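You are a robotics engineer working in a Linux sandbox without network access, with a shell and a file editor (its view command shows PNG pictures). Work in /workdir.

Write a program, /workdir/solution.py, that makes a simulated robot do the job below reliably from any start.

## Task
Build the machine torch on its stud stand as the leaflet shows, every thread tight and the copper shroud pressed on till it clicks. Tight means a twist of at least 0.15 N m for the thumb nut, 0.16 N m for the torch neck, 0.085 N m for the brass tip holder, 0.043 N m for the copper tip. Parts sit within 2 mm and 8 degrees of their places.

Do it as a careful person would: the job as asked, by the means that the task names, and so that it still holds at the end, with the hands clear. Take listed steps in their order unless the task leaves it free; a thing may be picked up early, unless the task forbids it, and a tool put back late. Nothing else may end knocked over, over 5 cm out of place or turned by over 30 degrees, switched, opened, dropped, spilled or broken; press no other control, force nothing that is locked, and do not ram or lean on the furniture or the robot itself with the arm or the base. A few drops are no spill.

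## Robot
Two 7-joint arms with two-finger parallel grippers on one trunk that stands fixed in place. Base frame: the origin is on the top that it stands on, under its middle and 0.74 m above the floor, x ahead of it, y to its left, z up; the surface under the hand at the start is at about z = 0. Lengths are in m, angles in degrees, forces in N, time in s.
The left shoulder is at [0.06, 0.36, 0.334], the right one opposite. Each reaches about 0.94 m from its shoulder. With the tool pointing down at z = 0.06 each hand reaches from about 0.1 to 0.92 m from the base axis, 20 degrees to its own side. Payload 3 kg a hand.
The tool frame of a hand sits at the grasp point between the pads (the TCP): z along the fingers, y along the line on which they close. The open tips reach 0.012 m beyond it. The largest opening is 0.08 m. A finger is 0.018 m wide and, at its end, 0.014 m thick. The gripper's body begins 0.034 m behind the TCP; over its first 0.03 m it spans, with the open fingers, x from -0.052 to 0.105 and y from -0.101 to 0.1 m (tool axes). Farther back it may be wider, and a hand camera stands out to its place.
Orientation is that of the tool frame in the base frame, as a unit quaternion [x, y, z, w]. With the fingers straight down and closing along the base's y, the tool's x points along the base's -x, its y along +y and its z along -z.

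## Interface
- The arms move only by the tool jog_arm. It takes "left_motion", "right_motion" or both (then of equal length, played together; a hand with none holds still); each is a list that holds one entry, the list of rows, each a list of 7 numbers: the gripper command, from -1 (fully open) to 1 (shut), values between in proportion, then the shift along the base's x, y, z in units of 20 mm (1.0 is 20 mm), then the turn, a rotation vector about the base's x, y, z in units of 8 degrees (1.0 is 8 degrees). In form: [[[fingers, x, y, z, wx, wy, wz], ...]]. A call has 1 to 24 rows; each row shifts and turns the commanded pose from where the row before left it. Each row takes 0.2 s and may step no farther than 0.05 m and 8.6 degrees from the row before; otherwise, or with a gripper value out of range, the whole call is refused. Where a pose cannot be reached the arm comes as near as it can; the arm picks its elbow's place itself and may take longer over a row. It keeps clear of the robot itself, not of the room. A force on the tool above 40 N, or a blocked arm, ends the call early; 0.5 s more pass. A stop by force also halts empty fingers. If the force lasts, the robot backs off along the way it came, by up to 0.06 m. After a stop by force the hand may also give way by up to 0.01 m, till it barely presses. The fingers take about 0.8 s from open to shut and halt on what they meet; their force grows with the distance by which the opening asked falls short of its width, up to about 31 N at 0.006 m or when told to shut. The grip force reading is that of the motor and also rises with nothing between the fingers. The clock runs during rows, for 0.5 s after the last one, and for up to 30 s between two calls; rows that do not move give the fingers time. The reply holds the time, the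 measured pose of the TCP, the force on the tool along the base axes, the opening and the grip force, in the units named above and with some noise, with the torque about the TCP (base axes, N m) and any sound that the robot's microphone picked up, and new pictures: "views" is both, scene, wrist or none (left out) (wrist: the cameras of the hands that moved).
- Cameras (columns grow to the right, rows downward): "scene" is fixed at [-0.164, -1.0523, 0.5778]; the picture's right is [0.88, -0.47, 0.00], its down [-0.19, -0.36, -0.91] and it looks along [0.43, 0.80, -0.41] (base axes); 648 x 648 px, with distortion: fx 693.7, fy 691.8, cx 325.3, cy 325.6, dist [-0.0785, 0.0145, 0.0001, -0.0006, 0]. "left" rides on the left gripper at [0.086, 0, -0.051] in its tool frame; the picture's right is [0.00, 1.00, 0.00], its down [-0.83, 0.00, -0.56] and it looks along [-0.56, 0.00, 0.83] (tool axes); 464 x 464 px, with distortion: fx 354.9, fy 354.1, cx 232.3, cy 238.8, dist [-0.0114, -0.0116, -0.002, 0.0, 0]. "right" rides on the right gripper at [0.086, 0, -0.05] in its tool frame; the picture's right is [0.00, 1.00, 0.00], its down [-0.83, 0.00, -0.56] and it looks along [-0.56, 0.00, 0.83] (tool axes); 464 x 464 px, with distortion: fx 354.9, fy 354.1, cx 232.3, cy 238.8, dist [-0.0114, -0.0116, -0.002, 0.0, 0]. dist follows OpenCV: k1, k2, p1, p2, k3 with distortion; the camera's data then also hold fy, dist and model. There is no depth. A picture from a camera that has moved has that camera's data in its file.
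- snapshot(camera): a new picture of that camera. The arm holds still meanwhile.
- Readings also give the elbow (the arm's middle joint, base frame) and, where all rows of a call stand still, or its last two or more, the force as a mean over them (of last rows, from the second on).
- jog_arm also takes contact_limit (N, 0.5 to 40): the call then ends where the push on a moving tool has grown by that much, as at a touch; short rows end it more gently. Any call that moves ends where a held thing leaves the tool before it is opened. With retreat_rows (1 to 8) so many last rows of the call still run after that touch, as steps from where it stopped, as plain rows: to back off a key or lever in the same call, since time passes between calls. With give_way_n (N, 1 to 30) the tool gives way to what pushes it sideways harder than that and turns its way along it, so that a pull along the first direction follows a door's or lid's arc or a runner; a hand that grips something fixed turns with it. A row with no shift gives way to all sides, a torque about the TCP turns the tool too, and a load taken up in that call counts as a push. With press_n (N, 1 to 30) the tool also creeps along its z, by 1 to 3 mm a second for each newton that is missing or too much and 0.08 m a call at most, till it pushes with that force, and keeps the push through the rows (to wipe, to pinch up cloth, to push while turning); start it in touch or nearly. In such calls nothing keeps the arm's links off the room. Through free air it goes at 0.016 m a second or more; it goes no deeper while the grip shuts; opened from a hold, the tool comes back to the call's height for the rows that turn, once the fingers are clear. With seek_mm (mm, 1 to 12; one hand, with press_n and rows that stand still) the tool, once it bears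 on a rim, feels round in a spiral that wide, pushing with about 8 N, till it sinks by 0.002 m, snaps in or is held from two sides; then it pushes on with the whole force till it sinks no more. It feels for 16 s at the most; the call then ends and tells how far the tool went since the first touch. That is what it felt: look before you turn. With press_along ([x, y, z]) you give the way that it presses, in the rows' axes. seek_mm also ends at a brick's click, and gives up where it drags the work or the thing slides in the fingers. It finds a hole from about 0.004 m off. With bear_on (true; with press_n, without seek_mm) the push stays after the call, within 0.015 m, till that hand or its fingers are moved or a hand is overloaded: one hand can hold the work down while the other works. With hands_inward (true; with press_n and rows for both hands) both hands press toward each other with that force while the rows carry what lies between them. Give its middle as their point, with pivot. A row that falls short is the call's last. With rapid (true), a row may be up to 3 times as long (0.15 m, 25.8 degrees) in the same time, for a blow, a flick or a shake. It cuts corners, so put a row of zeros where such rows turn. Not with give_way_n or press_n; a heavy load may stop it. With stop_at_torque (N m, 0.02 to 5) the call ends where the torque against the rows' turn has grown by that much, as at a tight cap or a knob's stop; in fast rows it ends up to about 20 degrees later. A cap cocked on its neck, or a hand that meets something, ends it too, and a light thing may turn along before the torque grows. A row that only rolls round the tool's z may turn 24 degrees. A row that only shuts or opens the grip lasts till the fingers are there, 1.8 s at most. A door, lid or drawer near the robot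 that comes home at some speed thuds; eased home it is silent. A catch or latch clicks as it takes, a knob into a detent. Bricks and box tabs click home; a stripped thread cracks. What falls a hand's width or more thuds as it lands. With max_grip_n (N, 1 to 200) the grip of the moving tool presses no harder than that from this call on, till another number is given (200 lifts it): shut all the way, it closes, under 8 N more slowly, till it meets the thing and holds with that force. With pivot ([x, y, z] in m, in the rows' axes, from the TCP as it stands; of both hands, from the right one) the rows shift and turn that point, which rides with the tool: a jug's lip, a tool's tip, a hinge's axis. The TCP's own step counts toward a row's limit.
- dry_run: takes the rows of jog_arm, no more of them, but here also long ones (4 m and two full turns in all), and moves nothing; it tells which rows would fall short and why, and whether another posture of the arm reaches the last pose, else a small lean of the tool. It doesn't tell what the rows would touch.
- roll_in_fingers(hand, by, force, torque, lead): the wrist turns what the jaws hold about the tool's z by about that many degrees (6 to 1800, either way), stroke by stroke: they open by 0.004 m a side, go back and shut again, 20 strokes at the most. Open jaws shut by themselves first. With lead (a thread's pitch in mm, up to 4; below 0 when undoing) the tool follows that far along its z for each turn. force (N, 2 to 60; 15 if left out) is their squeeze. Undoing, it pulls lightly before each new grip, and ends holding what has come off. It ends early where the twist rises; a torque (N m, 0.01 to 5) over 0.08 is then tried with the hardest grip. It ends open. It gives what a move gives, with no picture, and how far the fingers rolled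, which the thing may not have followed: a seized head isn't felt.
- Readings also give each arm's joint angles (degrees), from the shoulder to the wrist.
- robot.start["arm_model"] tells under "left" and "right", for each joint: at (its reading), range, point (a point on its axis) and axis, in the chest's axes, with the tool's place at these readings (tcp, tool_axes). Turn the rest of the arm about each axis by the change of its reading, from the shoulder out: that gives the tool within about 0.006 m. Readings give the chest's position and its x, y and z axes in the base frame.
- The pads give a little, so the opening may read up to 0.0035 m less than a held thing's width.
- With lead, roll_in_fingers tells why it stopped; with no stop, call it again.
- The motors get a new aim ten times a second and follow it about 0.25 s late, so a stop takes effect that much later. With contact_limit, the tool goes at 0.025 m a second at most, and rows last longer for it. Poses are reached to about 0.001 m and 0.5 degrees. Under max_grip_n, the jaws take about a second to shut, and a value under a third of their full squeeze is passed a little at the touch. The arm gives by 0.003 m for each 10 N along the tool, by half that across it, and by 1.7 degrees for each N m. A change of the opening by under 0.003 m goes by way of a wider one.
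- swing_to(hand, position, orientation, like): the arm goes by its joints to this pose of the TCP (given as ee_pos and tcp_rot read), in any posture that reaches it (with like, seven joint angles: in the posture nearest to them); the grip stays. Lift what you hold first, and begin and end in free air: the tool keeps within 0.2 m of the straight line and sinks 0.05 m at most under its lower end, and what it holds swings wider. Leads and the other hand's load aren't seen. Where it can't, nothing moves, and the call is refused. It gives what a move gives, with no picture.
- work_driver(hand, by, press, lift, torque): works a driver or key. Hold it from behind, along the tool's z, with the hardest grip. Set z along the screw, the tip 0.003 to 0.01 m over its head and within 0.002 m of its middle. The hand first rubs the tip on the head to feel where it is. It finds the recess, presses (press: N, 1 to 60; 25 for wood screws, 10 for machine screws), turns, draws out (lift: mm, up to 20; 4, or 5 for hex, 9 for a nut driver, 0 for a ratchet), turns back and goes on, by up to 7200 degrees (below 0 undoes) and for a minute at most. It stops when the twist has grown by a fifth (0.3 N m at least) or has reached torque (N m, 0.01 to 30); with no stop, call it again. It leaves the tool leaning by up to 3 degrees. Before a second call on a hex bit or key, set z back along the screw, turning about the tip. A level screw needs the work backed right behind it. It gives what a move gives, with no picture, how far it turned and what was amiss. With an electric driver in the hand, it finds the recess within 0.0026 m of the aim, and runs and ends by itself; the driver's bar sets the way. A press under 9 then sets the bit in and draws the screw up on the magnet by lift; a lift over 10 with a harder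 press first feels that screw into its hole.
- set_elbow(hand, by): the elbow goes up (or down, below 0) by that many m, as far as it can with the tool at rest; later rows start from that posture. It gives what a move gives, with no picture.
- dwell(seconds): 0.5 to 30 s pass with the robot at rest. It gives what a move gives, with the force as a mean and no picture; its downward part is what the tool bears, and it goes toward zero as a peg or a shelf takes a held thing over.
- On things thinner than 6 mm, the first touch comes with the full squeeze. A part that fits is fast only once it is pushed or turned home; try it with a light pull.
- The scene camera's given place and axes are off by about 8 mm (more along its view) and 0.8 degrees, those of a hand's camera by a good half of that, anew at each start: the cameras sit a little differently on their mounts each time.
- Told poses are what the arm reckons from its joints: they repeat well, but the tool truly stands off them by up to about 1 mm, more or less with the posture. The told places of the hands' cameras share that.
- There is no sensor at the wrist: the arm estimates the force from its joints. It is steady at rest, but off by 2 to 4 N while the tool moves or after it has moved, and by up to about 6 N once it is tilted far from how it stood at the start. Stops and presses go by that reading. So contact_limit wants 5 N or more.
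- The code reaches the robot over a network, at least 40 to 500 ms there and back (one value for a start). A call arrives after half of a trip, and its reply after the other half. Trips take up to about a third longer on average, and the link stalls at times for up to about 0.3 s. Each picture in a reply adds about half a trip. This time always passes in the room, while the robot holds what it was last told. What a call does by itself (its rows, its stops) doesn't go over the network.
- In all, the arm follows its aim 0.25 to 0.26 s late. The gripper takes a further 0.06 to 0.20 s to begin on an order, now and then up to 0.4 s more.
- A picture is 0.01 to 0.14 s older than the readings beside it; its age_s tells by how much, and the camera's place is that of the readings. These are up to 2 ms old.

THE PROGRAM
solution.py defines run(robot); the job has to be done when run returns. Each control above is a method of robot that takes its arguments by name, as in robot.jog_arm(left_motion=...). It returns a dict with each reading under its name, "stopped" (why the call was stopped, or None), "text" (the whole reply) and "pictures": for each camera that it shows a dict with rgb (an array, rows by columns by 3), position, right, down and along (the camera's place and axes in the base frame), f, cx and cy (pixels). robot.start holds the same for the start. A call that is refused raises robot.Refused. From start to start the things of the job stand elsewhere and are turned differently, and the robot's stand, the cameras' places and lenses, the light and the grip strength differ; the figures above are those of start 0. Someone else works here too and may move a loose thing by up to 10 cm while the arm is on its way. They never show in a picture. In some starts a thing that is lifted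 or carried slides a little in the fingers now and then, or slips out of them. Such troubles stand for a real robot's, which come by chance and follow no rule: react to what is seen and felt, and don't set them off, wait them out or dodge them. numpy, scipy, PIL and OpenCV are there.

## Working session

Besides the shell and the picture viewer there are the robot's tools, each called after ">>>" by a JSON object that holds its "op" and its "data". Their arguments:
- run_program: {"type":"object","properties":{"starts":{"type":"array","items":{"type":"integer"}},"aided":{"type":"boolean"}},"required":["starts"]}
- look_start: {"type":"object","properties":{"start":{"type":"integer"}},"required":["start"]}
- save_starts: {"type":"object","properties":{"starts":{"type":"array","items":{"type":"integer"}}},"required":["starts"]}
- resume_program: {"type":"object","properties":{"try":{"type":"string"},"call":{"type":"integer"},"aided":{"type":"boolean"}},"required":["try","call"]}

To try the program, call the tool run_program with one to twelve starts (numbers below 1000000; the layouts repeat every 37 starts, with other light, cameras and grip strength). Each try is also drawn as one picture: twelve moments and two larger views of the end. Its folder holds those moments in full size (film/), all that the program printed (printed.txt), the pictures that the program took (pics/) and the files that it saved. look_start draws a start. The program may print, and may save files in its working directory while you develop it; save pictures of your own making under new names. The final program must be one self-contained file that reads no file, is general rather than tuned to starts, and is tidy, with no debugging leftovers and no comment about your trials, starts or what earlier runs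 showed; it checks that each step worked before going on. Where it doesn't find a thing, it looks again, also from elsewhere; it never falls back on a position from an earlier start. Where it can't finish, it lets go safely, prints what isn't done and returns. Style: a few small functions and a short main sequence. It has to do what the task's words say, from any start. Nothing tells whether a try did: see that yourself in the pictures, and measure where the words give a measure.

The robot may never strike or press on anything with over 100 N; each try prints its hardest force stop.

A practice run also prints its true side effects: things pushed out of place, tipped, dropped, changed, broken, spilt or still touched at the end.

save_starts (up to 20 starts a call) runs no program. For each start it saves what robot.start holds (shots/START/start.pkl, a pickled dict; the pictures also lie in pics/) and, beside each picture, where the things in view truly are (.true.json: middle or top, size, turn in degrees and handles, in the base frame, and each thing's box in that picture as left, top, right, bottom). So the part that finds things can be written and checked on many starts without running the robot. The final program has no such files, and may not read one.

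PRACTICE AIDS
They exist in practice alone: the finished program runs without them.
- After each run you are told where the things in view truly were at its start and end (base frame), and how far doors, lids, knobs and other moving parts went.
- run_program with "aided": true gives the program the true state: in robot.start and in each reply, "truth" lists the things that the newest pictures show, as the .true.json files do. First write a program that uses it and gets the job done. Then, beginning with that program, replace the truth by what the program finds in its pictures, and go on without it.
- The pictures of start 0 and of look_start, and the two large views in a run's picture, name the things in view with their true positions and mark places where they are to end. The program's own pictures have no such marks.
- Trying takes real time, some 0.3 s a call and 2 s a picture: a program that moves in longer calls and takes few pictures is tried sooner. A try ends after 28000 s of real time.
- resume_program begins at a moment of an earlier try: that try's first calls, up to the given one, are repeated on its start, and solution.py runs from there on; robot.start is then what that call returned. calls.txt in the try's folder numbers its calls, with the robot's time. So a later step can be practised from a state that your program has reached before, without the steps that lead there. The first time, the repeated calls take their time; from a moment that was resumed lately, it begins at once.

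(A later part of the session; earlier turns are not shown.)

```bash
cd /workdir; for s in 40 42; do echo == $s; grep -v "^#[0-9]" runs/028_start$s/log.txt | grep -v "THING\|refresh.*False" | cut -c1-170 | awk '/CHECKPOINT mount thumb/{p=1} p' | sed 's/ \+/ /g' | grep -v "stroke 2[34][0-9] height [1-9]" ; done
```

```text
== 40
CHECKPOINT mount thumb nut cpu=73 415
 refresh thumb nut True 0.62 [ 379.1 -216.3 19. ] [-0.7 -0. 0.6] 0 <0 1 -1 t0/0>
PICK thumb nut right 1.2 0.0 [ 0. 0. 14.8] 0
 home_in 0.8 0.82 [-0. 0.1 0.3] [ 0. 0. -0.] <0 1 -1 t0/0>
 home_in 0.77 0.7 [-0. 0.1 0.2] [ 0. 0. -0.3] <0 1 -1 t0/0>
 check_grip 0.47 0.48 [-0. -0.1 -0.3] [-0. -0.1 -0.3] -0.5 <-0 1 -1 t0/1>
PUT thumb nut right [ 50. 1. 6. 156. -0. 23. 25.]
 check_grip 0.45 0.51 [-0. 0.1 0.3] [-0. 0. 0.4] -1.0 <0 0 -1 t0/1>
 aim 2 0.36 [-0.1 0.5 0.3] [-0. 0. -0.12]
 check_grip 0.51 0.54 [-0. 0.7 -0.2] [ 0. 0.7 -0.3] -0.5 <-0 1 -1 t0/1>
 aim 3 0.36 [-0.1 0.9 0.3] [-0. 0. -0.12]
 lower -0.6 of 10.4 [-0.3 0.4]
 in place 0.43 [-0. -0. -1.] 0.2 rival 0.22 [ 6.6 -16.7 -5. ] 86 <1 1 1 t0/0>
 home_in 0.48 0.46 [-0.3 -0.4 -0.9] [-0. 0. -0.3] <0 1 -0 t0/0>
 home_in 0.48 0.46 [-0.3 -0.4 -0.9] [-0. 0. -0.4] <0 1 -0 t0/0>
 come_down [ 47. 12. 11. 147. -6. 22. 78.] height 6.05 base 0.52 [ 0.2 0.9 -0. ]
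 stroke 30 height 6.1 0.52 [ 47. 12. 11. 147. -6. 22. 78.] <0 1 -0 t0/0>
 stroke 94 height 2.53 0.52 [ 48. 13. 10. 146. -6. 21. 78.] <0 1 -1 t0/0>
 stroke 81 height 2.36 0.51 [ 48. 13. 10. 147. -5. 21. 78.] <0 1 -1 t0/0>
 stroke 57 height 2.12 0.49 [ 48. 13. 10. 147. -6. 21. 78.] <0 1 -0 t0/0>
 stroke 240 height 0.76 0.48 [ 48. 13. 10. 146. -7. 20. 79.] <0 1 -0 t0/0>
 stroke 240 height 0.29 0.46 [ 48. 14. 10. 146. -7. 20. 79.] <0 1 0 t0/0>
 stroke 26 height 0.3 0.45 [ 48. 14. 10. 146. -7. 20. 79.] <0 1 0 t0/0>
 twist stopped in row 3 (left hand): the torque grew by the amount asked; the commanded pose is now the measured one [0.07, 0.03, -0.05]
CHECKPOINT mount thumb nut cpu=82 558
 refresh thumb nut True 0.48 [244.9 107.2 9.5] [0.6 0.2 2.4] 46 <1 0 -0 t46/43>
PICK thumb nut right 5.8 20.0 [ 1.4 0. 16.6] 26
 home_in 0.52 0.46 [-0.3 0.5 1. ] [0.8 0.5 1.5] <1 1 1 t45/43>
 home_in 0.58 0.6 [-0.4 0.4 0.8] [ 0.5 1.7 -3. ] <1 1 0 t44/43>
 check_grip 0.29 0.26 [0.1 0.2 0.9] [0.4 0.2 0.5] -0.5 <-0 0 -0 t44/44>
PUT thumb nut right [ 55. 9. 2. 152. -22. -1. -162.]
 check_grip 0.26 0.26 [0.2 0.3 0.7] [0.8 0.3 0.9] 8.3 <-0 1 -0 t0/1>
 aim 2 0.28 [1.1 1. 1.2] [ 0. 0. -0.3]
 check_grip 0.18 0.18 [ 0.1 -0.4 0.2] [ 0.1 -0.4 0.2] 0.1 <-0 0 0 t0/1>
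MISHAP the thumb nut has shifted in the fingers
 lower 0.9 of 0 [ 0.5 -0.2]
 refresh thumb nut True 0.49 [181.1 124.1 7.9] [ 0.7 0.3 -0.1] 7 <0 1 -0 t7/0>
PICK thumb nut right 1.7 0.0 [ 0. 0. 14.8] 7
 home_in 0.45 0.47 [ 0.2 -0.1 0.2] [-0.4 0.3 -0.3] <0 1 0 t7/0>
 home_in 0.46 0.5 [ 0.1 -0. -0.2] [-0.6 0.6 -0.3] <0 1 -0 t7/0>
 check_grip 0.43 0.5 [-0. -0.6 -0.1] [-0.1 -0.5 -0.2] -1.5 <1 1 1 t7/0>
PUT thumb nut right [ 57. 12. 4. 140. -2. 28. -162.]
 check_grip 0.47 0.56 [-0. 0.2 0.1] [-0. 0.2 0.1] -1.7 <-0 1 0 t0/7>
 aim 2 0.3 [-0. 0.9 -0.1] [ 0. -0. -0.09]
 check_grip 0.42 0.48 [-0. 0. -0.1] [-0. 0.1 -0.3] -1.5 <-0 1 0 t0/7>
 aim 3 0.29 [-0.1 0.9 -0. ] [ 0. -0. -0.11]
 lower 0.9 of 10.4 [0.1 0. ]
 in place 0.25 [-0.1 0. 1. ] 0.5 rival 0.2 [-7. 3.6 9.9] 90 <0 1 0 t0/0>
 home_in 0.32 0.23 [-0.4 -0.7 0.3] [0. 0. 0.1] <-0 1 1 t0/0>
 home_in 0.31 0.3 [-0.6 -0.6 -0.1] [0. 0. 0.1] <-0 1 0 t0/0>
 come_down [ 70. 16. -8. 140. 5. 24. -167.] height 6.59 base 0.37 [-0. 0.8 -0.2]
 stroke 215 height 3.52 0.29 [ 70. 17. -7. 140. 5. 24. -168.] <-0 1 0 t0/0>
 stroke 24 height 2.46 0.27 [ 67. 17. -5. 140. 3. 23. -166.] <-0 1 0 t0/0>
 stroke 240 height 0.68 0.24 [ 59. 17. 3. 140. -2. 23. -162.] <-0 1 0 t0/0>
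 stroke 240 height 0.44 0.27 [ 58. 17. 3. 140. -3. 23. -162.] <-0 1 0 t0/0>
 stroke 49 height 0.19 0.29 [ 55. 17. 6. 140. -4. 23. -161.] <0 1 -0 t0/0>
 twist stopped in row 2 (right hand): the torque grew by the amount asked; the commanded pose is now the measured one [0.05, 0.11, 0.14]
CHECKPOINT mount torch neck cpu=97 737
 refresh torch neck True 0.76 [ 183.3 -164.6 42. ] [0.3 0.4 0.3] 0 <0 0 -1 t0/0>
PICK torch neck left 1.7 0.0 [ 0. 0. 68.4] 0
 home_in 0.77 0.67 [ 0.1 0.1 -0.2] [-0. -0. -0.4] <0 1 -1 t0/0>
 home_in 0.75 0.72 [0.1 0.1 0. ] [-0. -0. -1.2] <0 1 -1 t0/0>
 check_grip 0.71 0.73 [-0. -0.4 -0.3] [-0.1 -0.4 -0.2] -0.1 <1 1 0 t0/0>
PUT torch neck left [ 56. -7. -0. 154. 0. 34. -124.]
 check_grip 0.65 0.64 [-0. -0.1 0. ] [ 0. -0.1 -0. ] -0.1 <-0 0 -0 t0/0>
 aim 2 0.29 [ 0.5 0.8 -0.2] [ 0. -0. -0.09]
 check_grip 0.56 0.58 [ 0. -0.3 0.3] [ 0.1 -0.3 0.2] 0.1 <-0 1 -1 t0/0>
 aim 3 0.28 [ 0.5 0.8 -0.6] [ 0. -0. -0.1]
 lower -0.7 of 5.1 [-0.7 0.7]
 in place 0.79 [-0. -0. -0.5] 0.1 rival 0.39 [ 1.3 -0. -1.9] 0 <0 -0 -0 t0/0>
 home_in 0.76 0.79 [-0.6 0. -0.3] [-0. -0. 0.1] <-1 0 -0 t0/0>
 home_in 0.73 0.68 [-0.7 0.1 -0.4] [ 0. -0. 0.1] <-1 0 -0 t0/0>
 come_down [ 73. 3. -14. 148. 2. 29. -168.] height 4.85 base 0.29 [0.5 0.3 0.6]
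 stroke 116 height 3.39 0.61 [ 51. 3. 8. 148. -1. 29. -166.] <-0 -0 0 t0/0>
 stroke 75 height 2.8 0.63 [ 48. 3. 11. 148. -1. 28. -166.] <-1 0 -1 t0/0>
 stroke 42 height 2.6 0.64 [ 46. 3. 13. 148. -2. 28. -165.] <-1 0 -1 t0/0>
 stroke 21 height 2.49 0.65 [ 44. 3. 14. 148. -2. 28. -165.] <-1 0 0 t0/0>
MISHAP the torch neck does not run down its thread
 in place 0.74 [0.2 0.2 0.5] 0.1 rival 0.67 [0.2 0.2 0.5] 0 <-1 0 0 t0/0>
 home_in 0.75 0.79 [0.1 0.3 0.2] [ 0. -0. 0.1] <-0 0 0 t0/0>
 home_in 0.73 0.7 [0.1 0.3 0.3] [ 0. -0. 0.1] <-0 0 0 t0/0>
 come_down [ 64. 3. -6. 148. 1. 29. -167.] height 1.88 base 0.23 [1.2 0.1 1.5]
 stroke 50 height 1.53 0.6 [ 61. 3. -2. 148. 0. 28. -167.] <-0 0 0 t0/0>
 stroke 240 height 0.5 0.61 [ 48. 3. 10. 148. -1. 29. -166.] <-0 0 0 t0/0>
 stroke 240 height -0.92 0.61 [ 39. 4. 19. 148. -2. 29. -165.] <-1 0 -0 t0/0>
 stroke 62 height -1.03 0.62 [ 37. 4. 22. 148. -3. 28. -165.] <-1 0 -0 t0/0>
 stroke 197 height -1.2 0.62 [ 32. 4. 27. 148. -5. 28. -164.] <-0 0 -1 t0/0>
 twist stopped in row 3 (right hand): the torque grew by the amount asked; the commanded pose is now the measured one [0.28, -0.05, 0.01]
CHECKPOINT mount insulator ring cpu=110 886
 refresh insulator ring True 0.71 [466. -12.9 4.5] [-0.2 -0.2 0.1] 0 <-0 1 -0 t0/0>
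PICK insulator ring right 2.0 180.0 [ 0. 0. -4.] 0
 home_in 0.71 0.71 [-0. 0. 0.1] [ 0. -0. 0.] <-0 1 -0 t180/0>
 home_in 0.68 0.63 [0. 0.1 0. ] [ 0. -0. 0.1] <-0 1 -0 t180/0>
 check_grip 0.24 0.22 [-0. 0.5 -0.4] [-0.1 0.5 -0.4] -2.9 <-0 0 0 t180/0>
PUT insulator ring right [ 54. -4. 4. 147. 0. 37. -32.]
 check_grip 0.45 0.56 [-0. -0.3 -0. ] [ 0.1 0. -0.2] 3.4 <-1 -0 0 t180/0>
 aim 2 0.52 [-0.2 1.3 0.5] [ 0. -0. -0.]
 check_grip 0.46 0.54 [-0. 0.4 -0.1] [ 0.1 0.6 -0.3] 3.3 <-0 0 -0 t180/0>
 aim 3 0.5 [-0.3 1.3 0.5] [ 0. -0. -0.]
 lower -0.2 of 15.8 [-0. -0.1]
 in place 0.74 [0.4 0. 0.1] 1.6 rival 0.61 [ 0.4 0.8 -1. ] 0 <-1 0 -0 t0/0>
CHECKPOINT mount brass tip holder cpu=113 926
#- swing_to left[80, 26, -1, 126, -10, 19, -152] REFUSED it found no way there; nothing moved
#- swing_to left[80, 26, -1, 126, -10, 19, -152] REFUSED it found no way there; nothing moved
 refresh brass tip holder True 0.78 [ 171.6 -228.6 11.9] [-0. 0.2 0.2] 0 <1 0 -0 t0/0>
PICK brass tip holder left 2.3 -10.0 [-0.7 0. 15.9] 10
 home_in 0.92 0.94 [-0.1 0.1 -0.1] [-0. -0. 1.1] <1 0 -0 t0/0>
 home_in 0.9 0.94 [-0.1 0.2 0.2] [-0. -0. 0.4] <1 1 0 t0/0>
 check_grip 0.93 0.93 [-0. -0.2 0.4] [ 0. -0.2 0.4] -0.2 <1 1 -0 t0/0>
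PUT brass tip holder left [ 55. -6. 2. 146. -1. 50. -183.]
 check_grip 0.92 0.91 [-0. -0.5 0.5] [-0.1 -0.5 0.6] 0.5 <0 0 -0 t0/0>
 aim 2 0.66 [ 0.5 0.9 -0.1] [-0. -0. -0.]
 check_grip 0.89 0.65 [0. 0.3 0.6] [-0.1 0.3 0.6] 5.0 <0 0 -1 t0/0>
 aim 3 0.56 [ 0.4 0.9 -0.2] [-0. -0. -0.]
 lower 0.2 of 3.1 [ 0. -0.4]
 in place 0.87 [-0.1 -0.1 -0.5] 0.7 rival 0.72 [ 0.2 -0.4 -0.2] 1 <0 0 -0 t0/0>
 home_in 0.75 0.81 [-0.5 -0. 0. ] [-0. -0. -2.1] <-0 0 -0 t0/0>
 home_in 0.75 0.78 [-0.3 -0.1 -0. ] [ 0. 0. -1.6] <-0 0 -0 t0/0>
 come_down [ 75. -2. -16. 148. -0. 34. -179.] height 3.41 base 0.53 [0.2 0.9 0.7]
 stroke 183 height 2.74 0.87 [ 64. -1. -5. 148. -0. 34. -179.] <-0 0 0 t0/0>
 stroke 32 height 2.64 0.81 [ 61. -2. -2. 148. -0. 34. -180.] <-0 0 0 t0/0>
 stroke 265 height 1.64 0.89 [ 51. -1. 8. 148. 0. 34. -180.] <-0 0 0 t0/0>
 stroke 255 height 0.78 0.86 [ 44. -1. 15. 148. 1. 33. -181.] <-0 0 0 t0/0>
 stroke 121 height 0.25 0.76 [ 42. -1. 17. 148. 1. 33. -181.] <-1 0 -0 t0/0>
 stroke 99 height 0.07 0.81 [ 40. -1. 19. 148. 0. 34. -180.] <-1 0 -1 t0/0>
 twist stopped in row 17 (right hand): the torque grew by the amount asked; the commanded pose is now the measured one [0.19, 0.02, 0.07]
CHECKPOINT mount gas diffuser cpu=119 1039
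 refresh gas diffuser True 0.87 [ 313.2 -136.3 22.1] [-0.1 0.4 0.3] 0 <0 1 0 t0/0>
PICK gas diffuser left 1.2 0.0 [ 0. 0. 17.] 0
 home_in 0.88 0.84 [ 0.6 0. -0.4] [-0. -0. 0.8] <1 1 -0 t0/0>
 home_in 0.84 0.53 [ 0.6 0. -0.4] [-0. -0. 1.1] <1 1 -0 t0/0>
 check_grip 0.6 0.64 [-0. -0. 0.2] [-0. 0.1 0.1] -1.6 <1 1 -0 t0/0>
PUT gas diffuser left [ 57. -12. -1. 152. -0. 40. -154.]
 check_grip 0.49 0.56 [-0. 0.1 -0.3] [-0.1 0. -0.4] -1.4 <0 0 0 t0/0>
 aim 2 0.85 [ 0.3 0.9 -0. ] [-0. -0. 0.05]
 check_grip 0.5 0.58 [-0. 0.1 -0.4] [-0.1 -0. -0.4] -1.4 <1 0 0 t0/0>
 aim 3 0.82 [0.3 0.9 0. ] [-0. -0. 0.09]
 lower 0.1 of 23.9 [ 0.3 -0.4]
 in place 0.41 [ 0. -0. -0.3] 0.8 rival 0.2 [ 7.7 7.5 20.7] 90 <-0 0 -0 t0/0>
CHECKPOINT mount copper tip cpu=123 1086
 refresh copper tip True 0.78 [ 405.1 -282.6 26.7] [ 0.2 -0.4 0.4] 0 <0 0 -0 t0/0>
PICK copper tip right 0.3 0.0 [ 0. 0. 19.7] 0
 home_in 0.79 0.75 [-0.1 0.3 -0.1] [ 0. -0. -0.2] <0 1 -0 t0/0>
 home_in 0.78 0.79 [-0.1 0.3 -0.3] [ 0. -0. -0.2] <-0 1 -1 t0/0>
 check_grip 0.67 0.61 [-0. -0. -0.2] [ 0.1 0. -0.5] -5.7 <-0 1 0 t0/0>
PUT copper tip right [ 57. -7. 2. 146. 1. 41. -77.]
 check_grip 0.67 0.79 [-0. 0.2 0.1] [ 0. 0.2 -0. ] -1.6 <-0 0 -0 t0/0>
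 aim 2 0.47 [-0.2 1. 1. ] [ 0. -0. -0.]
 check_grip 0.63 0.77 [-0. -0.1 -0.3] [-0. -0.1 -0.4] -1.8 <-1 1 -1 t0/0>
 aim 3 0.5 [-0.2 1. 0.9] [ 0. -0. -0.]
 lower -0.9 of 3.3 [-0.3 -0.1]
 in place 0.87 [ 0. 0. -0.9] 0.4 rival 0.58 [-4. 3.7 -6.4] 85 <-1 0 1 t0/0>
 home_in 0.85 0.88 [ 0.4 -0. -0.4] [ 0. -0. 0.1] <-0 0 1 t0/0>
 home_in 0.81 0.79 [ 0.2 0.1 -0.8] [ 0. -0. 0.1] <-0 0 0 t0/0>
 come_down [ 70. -4. -11. 147. -2. 37. -165.] height 2.7 base 0.6 [0.1 1.1 1. ]
 stroke 52 height 1.68 0.78 [ 57. -4. 2. 147. 0. 37. -166.] <-0 0 0 t0/0>
 stroke 240 height 0.48 0.75 [ 46. -4. 13. 147. 1. 36. -168.] <-0 0 -0 t0/0>
 stroke 240 height -0.44 0.79 [ 43. -4. 16. 147. 1. 36. -167.] <-0 0 -0 t0/0>
 stroke 161 height -0.84 0.74 [ 42. -3. 17. 147. 2. 36. -168.] <-0 0 -0 t0/0>
 stroke 17 height -0.79 0.79 [ 42. -4. 18. 147. 2. 36. -167.] <-0 0 -0 t0/0>
 twist stopped in row 2 (right hand): the torque grew by the amount asked; the commanded pose is now the measured one [-0.02, 0.01, 0.11]
CHECKPOINT mount copper shroud cpu=127 1190
 refresh copper shroud True 0.82 [315.4 -90.3 41.1] [0.2 0.1 0.1] 0 <-1 1 0 t0/0>
PICK copper shroud right 0.1 0.0 [ 0. 0. 31.] 0
 home_in 0.8 0.8 [-0.1 0.2 -0.1] [ 0. -0. 0.1] <-1 1 0 t0/0>
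 home_in 0.77 0.71 [-0.1 0.2 -0.1] [ 0. -0. -0.] <-1 1 0 t0/0>
 check_grip 0.73 0.8 [-0. 0.5 -0.9] [ 0.1 0.5 -0.6] -1.4 <-0 0 1 t0/0>
PUT copper shroud right [ 56. -11. 2. 144. 1. 47. -2.]
 check_grip 0.74 0.76 [0. 0.2 0.3] [-0. 0.2 0.3] 0.5 <-0 0 0 t0/0>
 aim 2 0.46 [0.1 1.3 0.4] [ 0. -0. -0.]
 check_grip 0.71 0.73 [ 0. -0.3 -0.8] [-0. -0.3 -1. ] 0.8 <-0 0 1 t0/0>
 aim 3 0.46 [0. 1.3 0.6] [ 0. -0. -0.]
 lower -0.2 of 55.2 [-0.3 -0.2]
 in place 0.69 [-0.1 0. -0.2] 0.6 rival 0.41 [ 0.1 0.3 -0.7] 0 <-0 1 1 t0/0>
END cpu=134
== 42
CHECKPOINT mount thumb nut cpu=83 434
 refresh thumb nut True 0.46 [353.2 67.2 6.7] [ 0.3 0.2 -0.4] 4 <0 0 -1 t4/0>
PICK thumb nut left 4.3 -20.0 [-5.4 0. 15.6] 16
 home_in 0.6 0.56 [-0.1 -0.2 -0.4] [1.3 0.2 0.3] <0 -0 -2 t4/0>
 home_in 0.52 0.38 [-0.2 -0.3 -0.4] [1. 0. 0.1] <0 -0 -2 t4/0>
 check_grip 0.18 0.17 [ 0.1 -0.5 1.2] [ 0.2 -0.4 0.1] 1.8 <-0 1 -2 t4/0>
MISHAP the thumb nut has shifted in the fingers
 lower -0.5 of 0 [ 0.2 -0. ]
 refresh thumb nut True 0.44 [463.1 -50.1 5.9] [ 0.3 0.6 -1.1] 7 <0 -0 -2 t7/0>
PICK thumb nut left 1.4 0.0 [ 0. 0. 16.8] 7
 home_in 0.48 0.47 [0.4 0. 0. ] [0.3 0.5 0.2] <0 -0 -2 t7/0>
 home_in 0.49 0.51 [0.4 0.2 0.3] [1.1 0.4 0.5] <0 0 -2 t7/0>
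 check_grip 0.36 0.46 [ 0. 1.3 -0.8] [-0.5 1.5 -0.4] -9.1 <1 -0 -1 t7/3>
PUT thumb nut left [ 55. 7. 4. 147. -1. 26. -75.]
 check_grip 0.45 0.48 [-0. 0.3 -0.7] [-0.1 0.3 -0.7] -1.2 <1 0 -1 t0/7>
 aim 2 0.42 [0.5 0.5 0.9] [-0. -0. 0.12]
 check_grip 0.43 0.47 [-0. 0.2 -0.7] [-0.1 0.2 -0.9] -1.5 <-0 -0 -1 t0/7>
 aim 3 0.39 [0.5 0.4 0.9] [-0. -0. 0.08]
 lower -0.1 of 10.4 [-0. 0.2]
 in place 0.44 [ 0.1 -0.1 -0.2] 3.6 rival 0.35 [-4.6 -4.5 -7.6] 0 <0 -0 -0 t0/0>
 home_in 0.46 0.37 [-0.6 -0.2 -1.1] [-0. 0. -0.1] <-0 -0 -1 t0/0>
 home_in 0.42 0.38 [-0.7 0. -0.7] [-0. -0. -0.2] <-0 0 -1 t0/0>
 come_down [ 52. 12. 7. 147. -4. 21. 77.] height 4.86 base 0.46 [0.1 0.4 0.4]
 stroke 172 height 1.86 0.45 [ 54. 13. 5. 146. -4. 21. 78.] <-0 -0 -1 t0/0>
 stroke 92 height 1.27 0.47 [ 53. 13. 6. 147. -4. 20. 78.] <-0 0 -0 t0/0>
 twist None [0.11, 0.05, 0.04]
 stroke 120 height 0.6 0.43 [ 52. 13. 7. 147. -4. 20. 78.] <-0 0 -1 t0/0>
 twist None [-0.11, -0.08, 0.06]
 stroke 120 height 0.29 0.45 [ 51. 13. 8. 147. -4. 20. 78.] <-0 -0 -1 t0/0>
 twist None [-0.03, 0.16, 0.0]
 stroke 120 height 0.07 0.44 [ 50. 13. 8. 147. -5. 20. 78.] <-0 -0 -1 t0/0>
MISHAP the thumb nut does not get tight
 in place 0.42 [ 0.3 -0.1 -0.8] 0.5 rival 0.23 [ 5.8 -11.6 1.6] 90 <-0 -0 -1 t0/0>
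 home_in 0.46 0.41 [ 0.3 -0.1 -0.9] [-0. -0. -0.1] <-0 -0 -2 t0/0>
 home_in 0.42 0.38 [ 0.2 0.1 -0.4] [-0. -0. -0.2] <-0 0 -1 t0/0>
 come_down [ 45. 13. 13. 146. -8. 21. 80.] height -0.65 base 0.45 [0.2 0.5 0.7]
 stroke 240 height -1.07 0.41 [ 46. 14. 12. 146. -8. 20. 80.] <-0 0 -1 t0/0>
 stroke 109 height -1.36 0.43 [ 46. 14. 12. 147. -8. 20. 79.] <-0 0 -1 t0/0>
 stroke 64 height -1.42 0.43 [ 47. 14. 11. 147. -7. 20. 80.] <-0 0 -1 t0/0>
 twist stopped in row 3 (left hand): the torque grew by the amount asked; the commanded pose is now the measured one [0.02, 0.16, -0.04]
CHECKPOINT mount thumb nut cpu=98 619
 refresh thumb nut True 0.45 [436. 87.8 5.9] [-0.2 -0.2 -0.7] 7 <-0 -0 -2 t7/0>
PICK thumb nut left 1.3 0.0 [ 0. 0. 15.8] 7
 home_in 0.49 0.51 [-0.2 0.7 0.8] [0.4 0.1 0.1] <-0 0 -1 t7/0>
 home_in 0.48 0.48 [-0. 0.6 0.8] [ 0.4 -0.9 -0.5] <-0 0 -1 t7/0>
 check_grip 0.43 0.47 [ 0. -0.2 0.1] [-0. -0.2 -0. ] -1.6 <-0 0 -1 t7/0>
PUT thumb nut left [ 51. -3. 1. 161. 0. 22. -68.]
 check_grip 0.41 0.48 [-0. 0.4 -0. ] [-0.1 0.3 -0.2] -2.3 <0 -0 -1 t0/7>
 aim 2 0.29 [ 0.3 -0.7 0.5] [-0. 0. 0.05]
 check_grip 0.29 0.42 [ 0. -0.2 0.2] [-0.1 -0.2 0.2] -2.6 TURNED <1 0 -1 t3/7>
 aim 3 0.23 [ 0.4 -0.7 0.4] [-0. -0. 0.04]
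 lower 8.8 of 10.4 [-0.1 0.3]
 check_grip 0.22 0.23 [0. 0.3 0. ] [-0. 0.3 0. ] -0.7 <-0 0 -0 t0/0>
 sought 0.3 [-0.2 0.8]
 in place 0.33 [-0.4 0.3 -0.7] 3.8 rival 0.18 [-13.1 11.7 -3.6] 116 <0 -1 -1 t0/0>
 home_in 0.41 0.32 [-0.3 0.3 1.4] [ 0. -0. -0.1] <-0 -0 1 t0/0>
 home_in 0.35 0.24 [-0.4 0.4 1.2] [ 0. -0. -0.1] <-0 -0 1 t0/0>
 come_down [ 71. 16. -8. 140. 6. 24. -167.] height 4.98 base 0.31 [ 0. -0.4 1.7]
 stroke 240 height 0.07 0.35 [ 69. 17. -7. 140. 5. 23. -167.] <-0 -1 -0 t0/0>
 stroke 240 height -0.24 0.34 [ 69. 17. -7. 140. 5. 23. -167.] <-0 -1 0 t0/0>
 stroke 240 height -0.86 0.3 [ 69. 17. -7. 140. 5. 23. -167.] <-0 -1 -0 t0/0>
 stroke 240 height -1.23 0.32 [ 67. 17. -5. 140. 3. 23. -166.] <-0 -0 0 t0/0>
 stroke 240 height -1.24 0.33 [ 66. 17. -4. 140. 3. 24. -166.] <-0 -0 0 t0/0>
 twist stopped in row 2 (right hand): the torque grew by the amount asked; the commanded pose is now the measured one [-0.21, -0.01, -0.27]
CHECKPOINT mount torch neck cpu=107 752
 refresh torch neck True 0.48 [148.7 -95.4 13.1] [-3.5 1.2 0.2] 90 <1 -0 -1 t90/91>
PICK torch neck left 4.1 -90.0 [-4. 0. 49.5] 0
 home_in 0.4 0.4 [-0.5 -0.1 -0.9] [-0. -0. 0.1] <0 -1 -2 t90/91>
 home_in 0.38 0.37 [-0.6 -0. -1. ] [-0. -0. 0.2] <0 -0 -2 t90/91>
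 check_grip 0.34 0.39 [ 0. 0.1 -1.1] [-0. 0.2 0.3] 2.7 <-0 -0 -1 t90/91>
MISHAP the torch neck slipped out of the fingers
 refresh torch neck True 0.5 [175.9 51.8 13.2] [-0.2 0. -0.2] 90 <-0 -0 -1 t90/91>
ASIDE gas diffuser [0.209 0.073 0.009]
 refresh gas diffuser True 0.68 [208.8 72.7 9.1] [-0.1 -0.2 0.1] 0 <-0 -0 -1 t0/0>
PICK gas diffuser right 2.1 170.0 [0.7 0. 1.1] 10
 home_in 0.78 0.84 [-0.4 -0.5 1.9] [-0. -0. -0.3] <-1 -1 1 t180/0>
 home_in 0.76 0.68 [-0.3 -0.4 1.6] [-0. -0. -0.3] <-1 -1 1 t180/0>
 check_grip 0.42 0.43 [-0.1 -0.3 -0.8] [-0.2 -0.3 -0.8] -1.0 <-0 -1 1 t180/0>
 lower -0.0 of 0 [0. 0.4]
 refresh torch neck True 0.66 [175.7 51.4 13.9] [-0.2 -0.2 0.7] 90 <-0 -1 -0 t90/91>
PICK torch neck right 6.2 70.0 [ 3.8 0. 70.8] 20
 home_in 0.63 0.54 [-0.1 0.5 0.6] [-0. -0. 0.2] <-0 -0 0 t90/91>
 home_in 0.55 0.41 [-0.1 0.6 0.7] [-0. -0. 0.3] <-0 -0 1 t90/91>
 check_grip 0.3 0.42 [-0.2 -0. 1. ] [-0.7 0.1 1.1] -0.7 <-0 -1 -0 t90/91>
PUT torch neck right [ 53. 46. 1. 78. 9. 125. 8.]
 check_grip 0.17 0.27 [ 0.6 -0.5 0.6] [ 1.9 -0.5 1.4] 4.4 TURNED <0 1 1 t5/4>
 aim 2 0.21 [ 0.3 -0.1 0.9] [-0. -0. -0.04]
 check_grip 0.28 0.4 [ 0.1 0.1 -0.1] [-1.7 0.1 1.2] -0.9 TURNED <1 0 -1 t1/1>
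 aim 3 0.2 [ 0.4 -0. 0.8] [-0. -0. -0.01]
 lower -0.2 of 5.1 [0. 0.5]
 in place 0.81 [-0.1 0.1 -0.8] 0.1 rival 0.72 [-0.2 -0.1 -1.2] 0 <0 -0 -0 t0/0>
 home_in 0.7 0.8 [ 0.2 -0.2 1. ] [ 0. -0. -0.4] <0 -0 1 t0/0>
 home_in 0.7 0.7 [ 0.2 -0.2 0.9] [ 0. -0. -1.3] <0 -1 1 t0/0>
 come_down [ 73. 2. -14. 148. 1. 29. -166.] height 5.1 base 0.37 [ 0.4 -0.3 1.5]
 stroke 240 height 0.34 0.63 [ 32. 3. 26. 148. -3. 29. -164.] <0 -0 1 t0/0>
 stroke 124 height -0.22 0.56 [ 29. 4. 29. 148. -4. 29. -162.] <0 -0 0 t0/0>
 stroke 240 height -0.45 0.56 [ 25. 5. 33. 148. -5. 28. -162.] <0 -0 0 t0/0>
 twist stopped in row 2 (right hand): the torque grew by the amount asked; the commanded pose is now the measured one [0.02, 0.13, -0.26]
CHECKPOINT mount insulator ring cpu=130 926
 refresh insulator ring True 0.77 [ 352.9 -292. 16.7] [-0.1 0.3 0.7] 0 <-0 0 -0 t0/0>
PICK insulator ring left 3.0 180.0 [ 0. 0. -4.] 0
 home_in 0.75 0.78 [-0.3 0.2 -1.3] [-0. -0. 0.2] <-0 0 -2 t180/0>
 home_in 0.73 0.7 [-0.3 0.2 -1.2] [ 0. -0. 0.4] <-0 0 -1 t180/0>
 check_grip 0.4 0.57 [-0. -0.1 -0.3] [ 0.2 0. -0.5] 3.7 TURNED <0 -0 -0 t176/0>
PUT insulator ring left [ 56. -8. -0. 151. 3. 40. -157.]
 check_grip 0.42 0.38 [0. 0.8 0.2] [-0.1 0.7 0. ] -1.7 <-0 -1 -0 t180/4>
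 aim 2 0.63 [ 0.1 -0.2 0.3] [ 0. -0. 0.]
 check_grip 0.47 0.41 [0. 0.2 0.3] [-0. 0.1 0.3] -1.0 <-0 -1 -0 t180/4>
 aim 3 0.6 [ 0.1 -0.2 0.5] [ 0. -0. 0.]
 lower 1.5 of 15.8 [ 0.4 -0.5]
 in place 0.69 [-0. -0. -0.6] 2.0 rival 0.71 [-0.3 0.2 -1. ] 0 <-0 -0 -2 t0/0>
CHECKPOINT mount brass tip holder cpu=136 974
 refresh brass tip holder True 0.51 [ 215.2 -194.8 22.9] [ 0.1 -0.5 -0.5] 0 <0 -1 -1 t0/0>
PICK brass tip holder left 0.5 0.0 [ 0. 0. 19.] 0
 home_in 0.73 0.59 [ 0.2 0.2 -0.1] [-0. -0. -0.4] <0 -1 -1 t0/0>
 home_in 0.66 0.56 [0.2 0.1 0.1] [-0. -0. -0.8] <0 -1 -1 t0/0>
 check_grip 0.87 0.88 [-0. 0.4 -0.2] [-0. 0.4 -0.2] -0.6 <-0 0 -1 t0/0>
PUT brass tip holder left [ 59. -10. -3. 153. -1. 37. 42.]
 check_grip 0.64 0.64 [ 0. -0.5 0.8] [ 0. -0.5 0.7] -0.3 <1 -0 -1 t0/0>
 aim 2 0.48 [0.3 0.1 0.7] [-0. 0. 0.]
 check_grip 0.67 0.66 [ 0. -0.1 0.1] [ 0. -0. 0.1] -0.4 <1 -0 -1 t0/0>
 aim 3 0.44 [0.3 0.1 0.8] [-0. 0. 0.]
 lower -0.0 of 3.1 [0.1 0. ]
 in place 0.68 [-0.1 -0.3 -0.4] 1.2 rival 0.69 [-1.9 0.4 2.3] 0 <0 -0 -1 t0/0>
 home_in 0.8 0.84 [ 0. -0.3 0.9] [0. 0. 3.7] <0 -1 0 t0/0>
 home_in 0.8 0.83 [ 0. -0.3 1. ] [ 0. -0. 4.8] <0 -1 0 t0/0>
 come_down [ 72. -2. -14. 148. -1. 34. -170.] height 1.81 base 0.54 [ 0.3 -0.2 2.7]
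 stroke 240 height 0.83 0.78 [ 60. -2. -1. 148. 0. 34. -171.] <0 -1 0 t0/0>
 stroke 238 height 0.09 0.87 [ 51. -1. 8. 148. 0. 34. -172.] <0 -1 1 t0/0>
 stroke 244 height -0.97 0.84 [ 45. -1. 14. 148. 1. 34. -172.] <0 -0 0 t0/0>
 stroke 236 height -1.84 0.82 [ 41. -1. 18. 148. 0. 34. -172.] <0 -0 1 t0/0>
 stroke 237 height -2.03 0.82 [ 38. -1. 21. 148. 1. 33. -172.] <0 -1 0 t0/0>
 stroke 244 height -1.98 0.75 [ 36. -1. 23. 148. 1. 33. -172.] <0 -0 0 t0/0>
 twist stopped in row 8 (right hand): the torque grew by the amount asked; the commanded pose is now the measured one [-0.07, -0.1, -0.32]
CHECKPOINT mount gas diffuser cpu=142 1073
 refresh gas diffuser True 0.61 [144. 132. 10.6] [-0.1 0.2 0.3] 180 <-0 -1 1 t180/0>
PICK gas diffuser right 1.7 0.0 [ 0. 0. 17.] 0
 home_in 0.6 0.62 [-0.3 -0. -0.2] [-0. -0. 0.7] <-0 -1 0 t0/0>
 home_in 0.58 0.54 [-0.2 0. -0.2] [-0. 0. 1.] <-0 -1 0 t0/0>
 check_grip 0.53 0.33 [-0. 0.3 -1.1] [-0.2 0.3 -1.1] -4.2 <-0 -1 0 t0/0>
PUT gas diffuser right [ 57. -7. 2. 146. 0. 40. -137.]
 check_grip 0.57 0.56 [-0. 0.4 -0.3] [-0. 0.4 -0.4] -0.4 <-1 -0 -0 t0/0>
 aim 2 0.75 [ 0.4 -0.2 2.1] [ 0. -0. 0.06]
 check_grip 0.49 0.46 [-0. 0.1 -0.4] [-0.1 0.1 -0.5] -0.6 <-1 -1 -0 t0/0>
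 aim 3 0.75 [ 0.4 -0.2 2.1] [ 0. -0. 0.08]
 lower -1.0 of 23.9 [-0. 0.2]
 in place 0.37 [ 0. 0.1 -1.1] 0.4 rival 0.18 [ 5.3 -7.6 18.6] 90 <-1 -1 0 t0/0>
CHECKPOINT mount copper tip cpu=145 1114
 refresh copper tip True 0.81 [ 341.7 -211.1 17.2] [-0.4 -0. 0. ] 90 <-0 -0 0 t90/90>
PICK copper tip right 4.5 80.0 [ 8.9 0. 18.4] 10
 home_in 0.68 0.63 [0.6 0.1 0.5] [0. 0. 0.1] <0 -0 1 t90/90>
 home_in 0.62 0.58 [ 0.7 -0.1 0.6] [0. 0. 0.2] <0 -0 1 t90/90>
 check_grip 0.73 0.74 [-0.1 0.4 0.5] [-0.2 0.4 0.6] 0.1 <1 -0 0 t90/90>
MISHAP the copper tip slipped out of the fingers
 refresh copper tip True 0.8 [ 335.6 -158.5 17.4] [ 0.1 -0.1 0.6] 90 <-0 -0 0 t90/90>
PICK copper tip right 4.8 -80.0 [-8.9 0. 16.4] 10
 home_in 0.8 0.73 [-0.3 0.1 0.5] [0. 0. 0.4] <-1 -0 1 t90/90>
 home_in 0.75 0.67 [-0.2 0. 0.3] [0. 0. 0.4] <-1 -0 1 t90/90>
 check_grip 0.54 0.58 [-0. -0.4 -0.2] [ 0.1 -0.4 -0.3] 1.3 <-0 -1 -0 t90/90>
PUT copper tip right [ 50. 54. 5. 64. 10. 140. -167.]
 check_grip 0.55 0.58 [0.6 0.8 0.1] [0.5 0.8 0.2] 0.6 <1 1 -0 t0/0>
 aim 2 0.18 [-0.1 0.7 2. ] [-0. -0. -0.]
 check_grip 0.51 0.58 [0.8 0.3 0.1] [0.7 0.3 0.2] 1.3 <1 0 -1 t0/0>
 aim 3 0.2 [1. 0.7 2.5] [-0. -0. -0.]
 lower -1.2 of 3.3 [-0. 0.2]
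 in place 0.67 [ 0. -0.1 -1.5] 0.9 rival 0.69 [-3.3 -3.3 0.8] 180 <1 0 1 t0/0>
 home_in 0.78 0.81 [-0.7 -1. -0.7] [ 0. -0. 0.1] <0 -1 0 t0/0>
 home_in 0.85 0.79 [-0.6 -1. -0.8] [ 0. -0. 0.2] <0 -1 0 t0/0>
 come_down [ 72. -4. -13. 147. -2. 37. -165.] height 0.96 base 0.61 [ 0.4 -0.2 2.8]
 stroke 240 height -0.01 0.82 [ 61. -4. -2. 147. -0. 37. -166.] <0 -0 0 t0/0>
 stroke 240 height -0.39 0.81 [ 53. -4. 6. 147. 1. 37. -168.] <0 -0 1 t0/0>
 stroke 240 height -1.39 0.86 [ 48. -4. 11. 147. 1. 37. -168.] <0 -1 -0 t0/0>
 stroke 240 height -1.41 0.84 [ 44. -4. 14. 147. 1. 36. -168.] <0 -1 1 t0/0>
 stroke 240 height -2.51 0.86 [ 42. -4. 17. 148. 2. 36. -168.] <0 -1 -0 t0/0>
 stroke 240 height -2.15 0.81 [ 40. -4. 19. 147. 2. 36. -168.] <0 -1 0 t0/0>
 stroke 240 height -2.2 0.78 [ 39. -4. 20. 147. 2. 36. -168.] <0 -0 0 t0/0>
 twist stopped in row 3 (right hand): the torque grew by the amount asked; the commanded pose is now the measured one [0.2, -0.1, 0.02]
CHECKPOINT mount copper shroud cpu=153 1243
 refresh copper shroud True 0.85 [ 456.4 -290. 29.4] [ 0.1 -0. 0.2] 0 <-1 -0 0 t0/0>
PICK copper shroud right 0.1 0.0 [ 0. 0. 31.] 0
 home_in 0.77 0.78 [ 0.3 -0. 0.2] [ 0. -0. 0.1] <-0 -0 1 t0/0>
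 home_in 0.69 0.58 [ 0.2 -0.1 0.2] [ 0. -0. -0.4] <-0 -0 1 t0/0>
 check_grip 0.81 0.81 [ 0. -0.2 0.2] [ 0.2 -0.1 0.5] -1.4 <0 -0 0 t0/0>
PUT copper shroud right [ 57. -11. 1. 145. 0. 46. -107.]
 check_grip 0.75 0.8 [0. 0.7 0.1] [0.1 0.6 0.7] -1.8 <-0 -0 0 t0/0>
 aim 2 0.48 [ 0.6 -0.1 2.7] [-0. -0. -0.]
 check_grip 0.7 0.79 [ 0. 0. -0.2] [0.2 0. 0.6] -2.9 <-0 -0 0 t0/0>
 aim 3 0.49 [ 0.6 -0.2 2.8] [-0. -0. -0.]
 lower -0.4 of 55.2 [-0.5 -0.1]
 in place 0.66 [-0.1 -0. -0.2] 0.1 rival 0.67 [-1. 0.2 -1.4] 0 <0 -0 1 t0/0>
END cpu=156
```

```bash
cd /workdir; grep -il "crack" runs/028*/log.txt; grep -oh "'heard': [^}]*" runs/028*/log.txt | sed "s/, '.*//" | sort | uniq -c | sort -rn | head -20; for s in 45 51 ; do echo == $s; grep -v "^#[0-9]" runs/028_start$s/log.txt | grep -v "THING\|refresh.*False" | cut -c1-170 | awk '/CHECKPOINT mount thumb/{p=1} p' | sed 's/ \+/ /g' | grep -v "stroke " | head -70 ; done
```

```text
      7 'heard': 'snap'
      3 'heard': 'pop'
== 45
CHECKPOINT mount thumb nut cpu=81 472
 refresh thumb nut True 0.6 [ 379.8 -229.8 18.6] [-0.5 0.1 0.6] 0 <-0 0 -1 t0/0>
PICK thumb nut right 1.5 0.0 [ 0. 0. 14.8] 0
 home_in 0.64 0.49 [-0.2 -0.2 0.2] [ 0. -0. -0.1] <-0 -0 -1 t0/0>
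 home_in 0.55 0.38 [-0.1 -0.3 -0. ] [ 0. -0. -0.] <-0 -0 -1 t0/0>
 check_grip 0.39 0.42 [-0. -0. -0.1] [ 0.1 -0.3 -0.5] 3.7 <-0 -0 -1 t0/0>
PUT thumb nut right [ 52. 1. 3. 156. -0. 23. -80.]
 check_grip 0.5 0.54 [-0. -0.1 0.3] [ 0.1 -0.2 -0. ] 3.5 <-0 -1 -1 t0/0>
 aim 2 0.35 [-0.5 0.1 0.4] [-0. 0. 0.24]
 check_grip 0.42 0.52 [-0. 0.2 -0.3] [ 0.2 0.1 -0.6] 4.5 <0 -1 -1 t0/0>
 aim 3 0.32 [-0.6 -0.1 0.5] [-0. 0. 0.29]
 lower -0.3 of 10.4 [ 0.1 -0.8]
 in place 0.45 [ 0.1 0. -1.1] 0.2 rival 0.29 [-6.3 6. -5.1] 31 <-0 0 -0 t0/0>
 home_in 0.52 0.56 [ 1.2 -0.6 -0.8] [ 0. -0. -0.1] <1 -0 -1 t0/0>
 home_in 0.51 0.49 [ 1.1 -0.4 -0.6] [ 0. -0. -0.6] <1 -0 -1 t0/0>
 come_down [ 44. 13. 14. 146. -9. 22. 80.] height 4.82 base 0.46 [-0. -0.1 0.5]
MISHAP the thumb nut has come off its thread
 in place 0.41 [ 0.4 -0.1 -0.7] 0.4 rival 0.2 [ 3.1 5.8 11. ] 90 <1 -0 -0 t0/0>
 home_in 0.5 0.54 [ 0.2 -0. -0.7] [ 0. -0. -0.3] <1 -0 -1 t0/0>
 home_in 0.5 0.48 [ 0.3 -0.1 -0.9] [ 0. -0. -0.1] <1 -0 -1 t0/0>
 come_down [ 42. 14. 16. 146. -10. 22. 81.] height 3.03 base 0.51 [ 0.4 -0.4 -0.1]
 twist stopped in row 2 (left hand): the torque grew by the amount asked; the commanded pose is now the measured one [0.0, 0.12, 0.0]
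CHECKPOINT mount thumb nut cpu=92 622
 refresh thumb nut True 0.65 [ 303.3 -185.1 10.1] [ 0.6 0.1 -0.7] 90 <1 -0 -1 t90/90>
PICK thumb nut left 10.4 -100.0 [-7.9 0. 2.1] 10
 home_in 0.63 0.59 [-0.1 -0. -0.3] [-0. -0. 0.1] <1 -0 -1 t90/90>
 home_in 0.6 0.46 [-0.1 -0. -0.3] [-0. -0. -0.] <1 -0 -1 t90/90>
 check_grip 0.1 0.1 [-0. -0.1 0.4] [-0.1 -0.1 0.4] -0.1 <1 -1 -2 t90/90>
MISHAP the thumb nut has shifted in the fingers
 lower -1.0 of 0 [ 0.7 -0.3]
 refresh thumb nut True 0.37 [ 434.3 -146.6 10.6] [ 1.7 -0.9 0.7] 90 <0 -1 -0 t90/90>
PICK thumb nut left 9.3 -110.0 [-7.8 0. 5.4] 20
 home_in 0.52 0.53 [ 0.8 0.2 -0.7] [ 0. 0. -0.8] <1 -0 -1 t90/90>
 home_in 0.5 0.47 [ 0.8 0.2 -0.8] [ 0. 0. -0.5] <1 -0 -1 t90/90>
 check_grip 0.5 0.39 [0.1 0.6 0.5] [0.2 0.4 0.3] 0.9 <1 0 -1 t90/90>
HANDOVER [ 21. 18. 1. 132. 78. 89. -131.] [ 40. -18. -2. 150. 45. 37. 38.] 0.0 [ 0. 0. 13.8]
 check_grip 0.06 0.06 [-0.3 0.5 -0. ] [-0.1 0.5 -0.1] -0.0 <1 -2 -0 t32/32>
MISHAP the thumb nut has shifted in the fingers
 lower -1.0 of 0 [-0.1 -0. ]
 refresh thumb nut True 0.59 [439.4 -21.9 9.9] [-0.5 -0.5 0. ] 90 <0 0 -1 t90/90>
PICK thumb nut left 4.4 90.0 [8. 0. 9.8] 0
 home_in 0.49 0.57 [ 0.1 0. -0.3] [-0. -0. -0.3] <0 0 -1 t90/90>
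 home_in 0.57 0.61 [ 0.1 -0.1 -0.2] [-0. -0. -0.2] <0 -0 -1 t90/90>
 check_grip 0.44 0.44 [-0. -0.4 0.7] [-0. -0.2 0.8] 0.2 <1 0 -2 t90/90>
#- swing_to left[53, 34, 43, 129, -99, 111, -26] REFUSED it found no way there; nothing moved
#- swing_to left[57, 46, 38, 124, -103, 114, -20] REFUSED it found no way there; nothing moved
MISHAP the hand finds no way to set the thumb nut down
#- swing_to left[87, 15, -32, 154, -150, -16, -153] REFUSED it found no way there; nothing moved
 lower -1.2 of 0 [-0.3 -0.3]
 refresh thumb nut True 0.5 [173.1 139. 10.6] [1.4 0.7 0.9] 90 <1 -0 -0 t90/90>
PICK thumb nut right 5.2 90.0 [4. 0. 7.8] 0
 home_in 0.47 0.45 [ 0.1 0.1 -0.3] [ 0. 0. -0.9] <1 0 -1 t90/90>
 home_in 0.5 0.56 [ 0.2 0.4 -0.6] [ 0. -0. -0.9] <1 0 -1 t90/90>
 check_grip 0.41 0.42 [-0. 0.9 0.2] [-0. 0.9 0.3] 0.4 <1 0 -1 t90/90>
PUT thumb nut right [ -3. 23. -4. 163. 84. 91. -6.]
 check_grip 0.25 0.25 [0.5 0.3 0. ] [0.4 0.3 0. ] -0.1 <1 1 -1 t0/0>
 aim 2 0.4 [-0.8 0.1 0.6] [-0. -0. 0.25]
 check_grip 0.27 0.28 [ 1. -0.2 0. ] [ 0.9 -0.2 0.1] 0.1 <0 0 -0 t0/0>
 aim 3 0.4 [-0.7 -0.2 0.6] [-0. -0. 0.24]
 lower -0.6 of 10.4 [0.1 0.5]
 in place 0.42 [0.3 0. 0.6] 0.9 rival 0.11 [-16.6 -5.6 -3.6] 90 <0 -0 -0 t0/0>
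 home_in 0.54 0.46 [ 0.9 -0. -0.9] [-0. -0. -0.] <1 -0 -1 t0/0>
 home_in 0.51 0.48 [ 0.8 0.1 -0.8] [ 0. -0. -0.] <1 -0 -1 t0/0>
 come_down [ 77. 23. -12. 129. 10. 29. 73.] height 5.38 base 0.47 [ 0.1 -0.5 -0.1]
MISHAP the thumb nut does not run down its thread
 in place 0.46 [ 0.1 -0. -8.9] 0.6 rival 0.21 [ 6.9 -5.3 -7.2] 90 <1 -0 7 t0/0>
MISHAP the thumb nut is not in its place
 refresh thumb nut True 0.43 [ 291.1 -128. 75.7] [0. 0.1 0.2] 0 <1 -0 -1 t0/0>
PICK thumb nut left 0.9 0.0 [ 0. 0. 16.8] 0
 home_in 0.39 0.34 [ 0.1 -0.2 -0.3] [-0. 0. 0.] <1 -0 -2 t0/0>
== 51
CHECKPOINT mount thumb nut cpu=70 399
 refresh thumb nut True 0.79 [ 353.8 -125.6 19.2] [ 0.7 -0.8 0.4] 0 <1 0 -1 t0/0>
PICK thumb nut left 0.9 0.0 [ 0. 0. 14.8] 0
 home_in 0.81 0.85 [-0.1 0.3 0. ] [-0. -0. -0.1] <1 1 -1 t0/0>
 home_in 0.75 0.69 [-0.1 0.2 -0.1] [-0. -0. -0.2] <1 1 -1 t0/0>
 check_grip 0.48 0.54 [-0. 0.2 -0.4] [-0. 0.3 -0.5] -0.9 <0 0 0 t0/0>
PUT thumb nut left [ 59. 7. 0. 147. -1. 26. 105.]
 check_grip 0.5 0.57 [-0. 0.4 -0.5] [-0. 0.3 -0.6] -1.2 <-0 0 -0 t0/0>
 aim 2 0.51 [0.7 0.3 1. ] [ 0. 0. -0.01]
 check_grip 0.53 0.57 [-0. -0.1 -0.3] [-0. -0.1 -0.4] -0.9 <0 -0 -0 t0/0>
 aim 3 0.48 [0.6 0.3 1. ] [-0. 0. -0.02]
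 lower -0.8 of 10.4 [-0.8 0.3]
 in place 0.4 [-0.2 0.1 -1.5] 2.8 rival 0.22 [13.5 -2.7 -4. ] 90 <1 0 1 t0/0>
 home_in 0.55 0.48 [-0.8 -0.2 -0.4] [-0. 0. -0.1] <0 0 0 t0/0>
 home_in 0.54 0.51 [-0.8 -0.1 -0.4] [-0. -0. -0.2] <0 0 1 t0/0>
 come_down [ 54. 12. 4. 147. -3. 22. 76.] height 5.36 base 0.48 [0.5 0.2 1.3]
 twist None [-0.35, 0.25, -0.01]
 twist stopped in row 4 (left hand): the torque grew by the amount asked; the commanded pose is now the measured one [-0.23, 0.16, -0.07]
CHECKPOINT mount thumb nut cpu=77 529
 refresh thumb nut True 0.56 [429.1 34. 7.2] [-0.1 -0.7 -0.1] 0 <0 0 -1 t0/0>
PICK thumb nut left 0.8 0.0 [ 0. 0. 15.8] 0
 home_in 0.54 0.49 [0.4 0.1 0.2] [-0. -0. -0.] <0 0 -1 t0/0>
 home_in 0.53 0.58 [0.3 0.4 0.4] [ 0. -0. -0.] <0 0 -0 t0/0>
 check_grip 0.47 0.5 [-0. -0.2 0.1] [ 0.1 -1.2 -0.3] 2.2 <-0 1 -0 t0/0>
PUT thumb nut left [ 50. -3. 2. 161. -0. 22. -38.]
 check_grip 0.25 0.26 [0. 0.2 0.2] [0. 0.2 0.2] -0.2 <-0 1 0 t0/0>
 aim 2 0.43 [0.7 0.1 0.7] [ 0. 0. -0.02]
 check_grip 0.23 0.24 [-0. -0.2 0.4] [-0. -0.2 0.4] -0.4 <-0 1 -0 t0/0>
 aim 3 0.37 [0.6 0.4 0.8] [ 0. -0. 0.08]
 lower 0.1 of 10.4 [-0.7 -0.4]
 in place 0.42 [-0.4 -0. 0.3] 0.6 rival 0.07 [-7.6 -6.9 -5.2] 90 <1 1 1 t0/0>
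 home_in 0.34 0.18 [-0.7 -0.1 0.7] [0. 0. 0.1] <0 1 1 t0/0>
MISHAP the thumb nut is not where it was
 in place 0.36 [-0.8 -0.1 0.6] 0.7 rival 0.2 [-8.6 -0.6 5.5] 90 <1 1 1 t0/0>
 home_in 0.33 0.2 [-0.7 -0. 0.9] [0. 0. 0.1] <0 1 2 t0/0>
MISHAP the thumb nut is not where it was
 in place 0.33 [-0.7 -0.1 0.7] 0.7 rival 0.19 [ 3.2 7.4 12.7] 90 <1 1 1 t0/0>
 home_in 0.34 0.21 [-1. -0.1 0.4] [0. 0. 0.1] <-0 1 1 t0/0>
MISHAP the thumb nut is not where it was
 in place 0.34 [-0.9 -0.3 0.7] 1.1 rival 0.17 [-9.2 -0.9 8.1] 90 <1 1 1 t0/0>
 home_in 0.34 0.22 [-0.8 -0.1 0.6] [ 0. -0. 0.1] <0 1 1 t0/0>
MISHAP the thumb nut is not where it was
 in place 0.36 [-0.7 -0.3 0.7] 1.0 rival 0.23 [-14.9 12.1 -8. ] 90 <1 1 1 t0/0>
 home_in 0.34 0.21 [-0.8 -0.1 0.5] [0. 0. 0.] <0 1 1 t0/0>
MISHAP the thumb nut is not where it was
 in place 0.34 [-1. -0. 0.3] 0.7 rival 0.16 [-7.4 -0.5 9.1] 90 <1 1 1 t0/0>
 home_in 0.33 0.19 [-0.7 -0. 1.2] [0. 0. 0.1] <0 1 2 t0/0>
MISHAP the thumb nut is not where it was
 in place 0.33 [-0.9 0. 0.3] 1.1 rival 0.15 [ 2.7 4.4 12.6] 90 <1 1 1 t0/0>
 home_in 0.33 0.19 [-1. -0.3 0.7] [0. 0. 0.1] <-0 1 1 t0/0>
MISHAP the thumb nut is not where it was
 in place 0.33 [-0.9 0. 0.1] 0.7 rival 0.17 [-17.2 6.1 -3.8] 90 <1 1 1 t0/0>
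 home_in 0.35 0.21 [-1. -0.1 0.4] [0. 0. 0.] <-0 1 1 t0/0>
MISHAP the thumb nut is not where it was
END cpu=93
```

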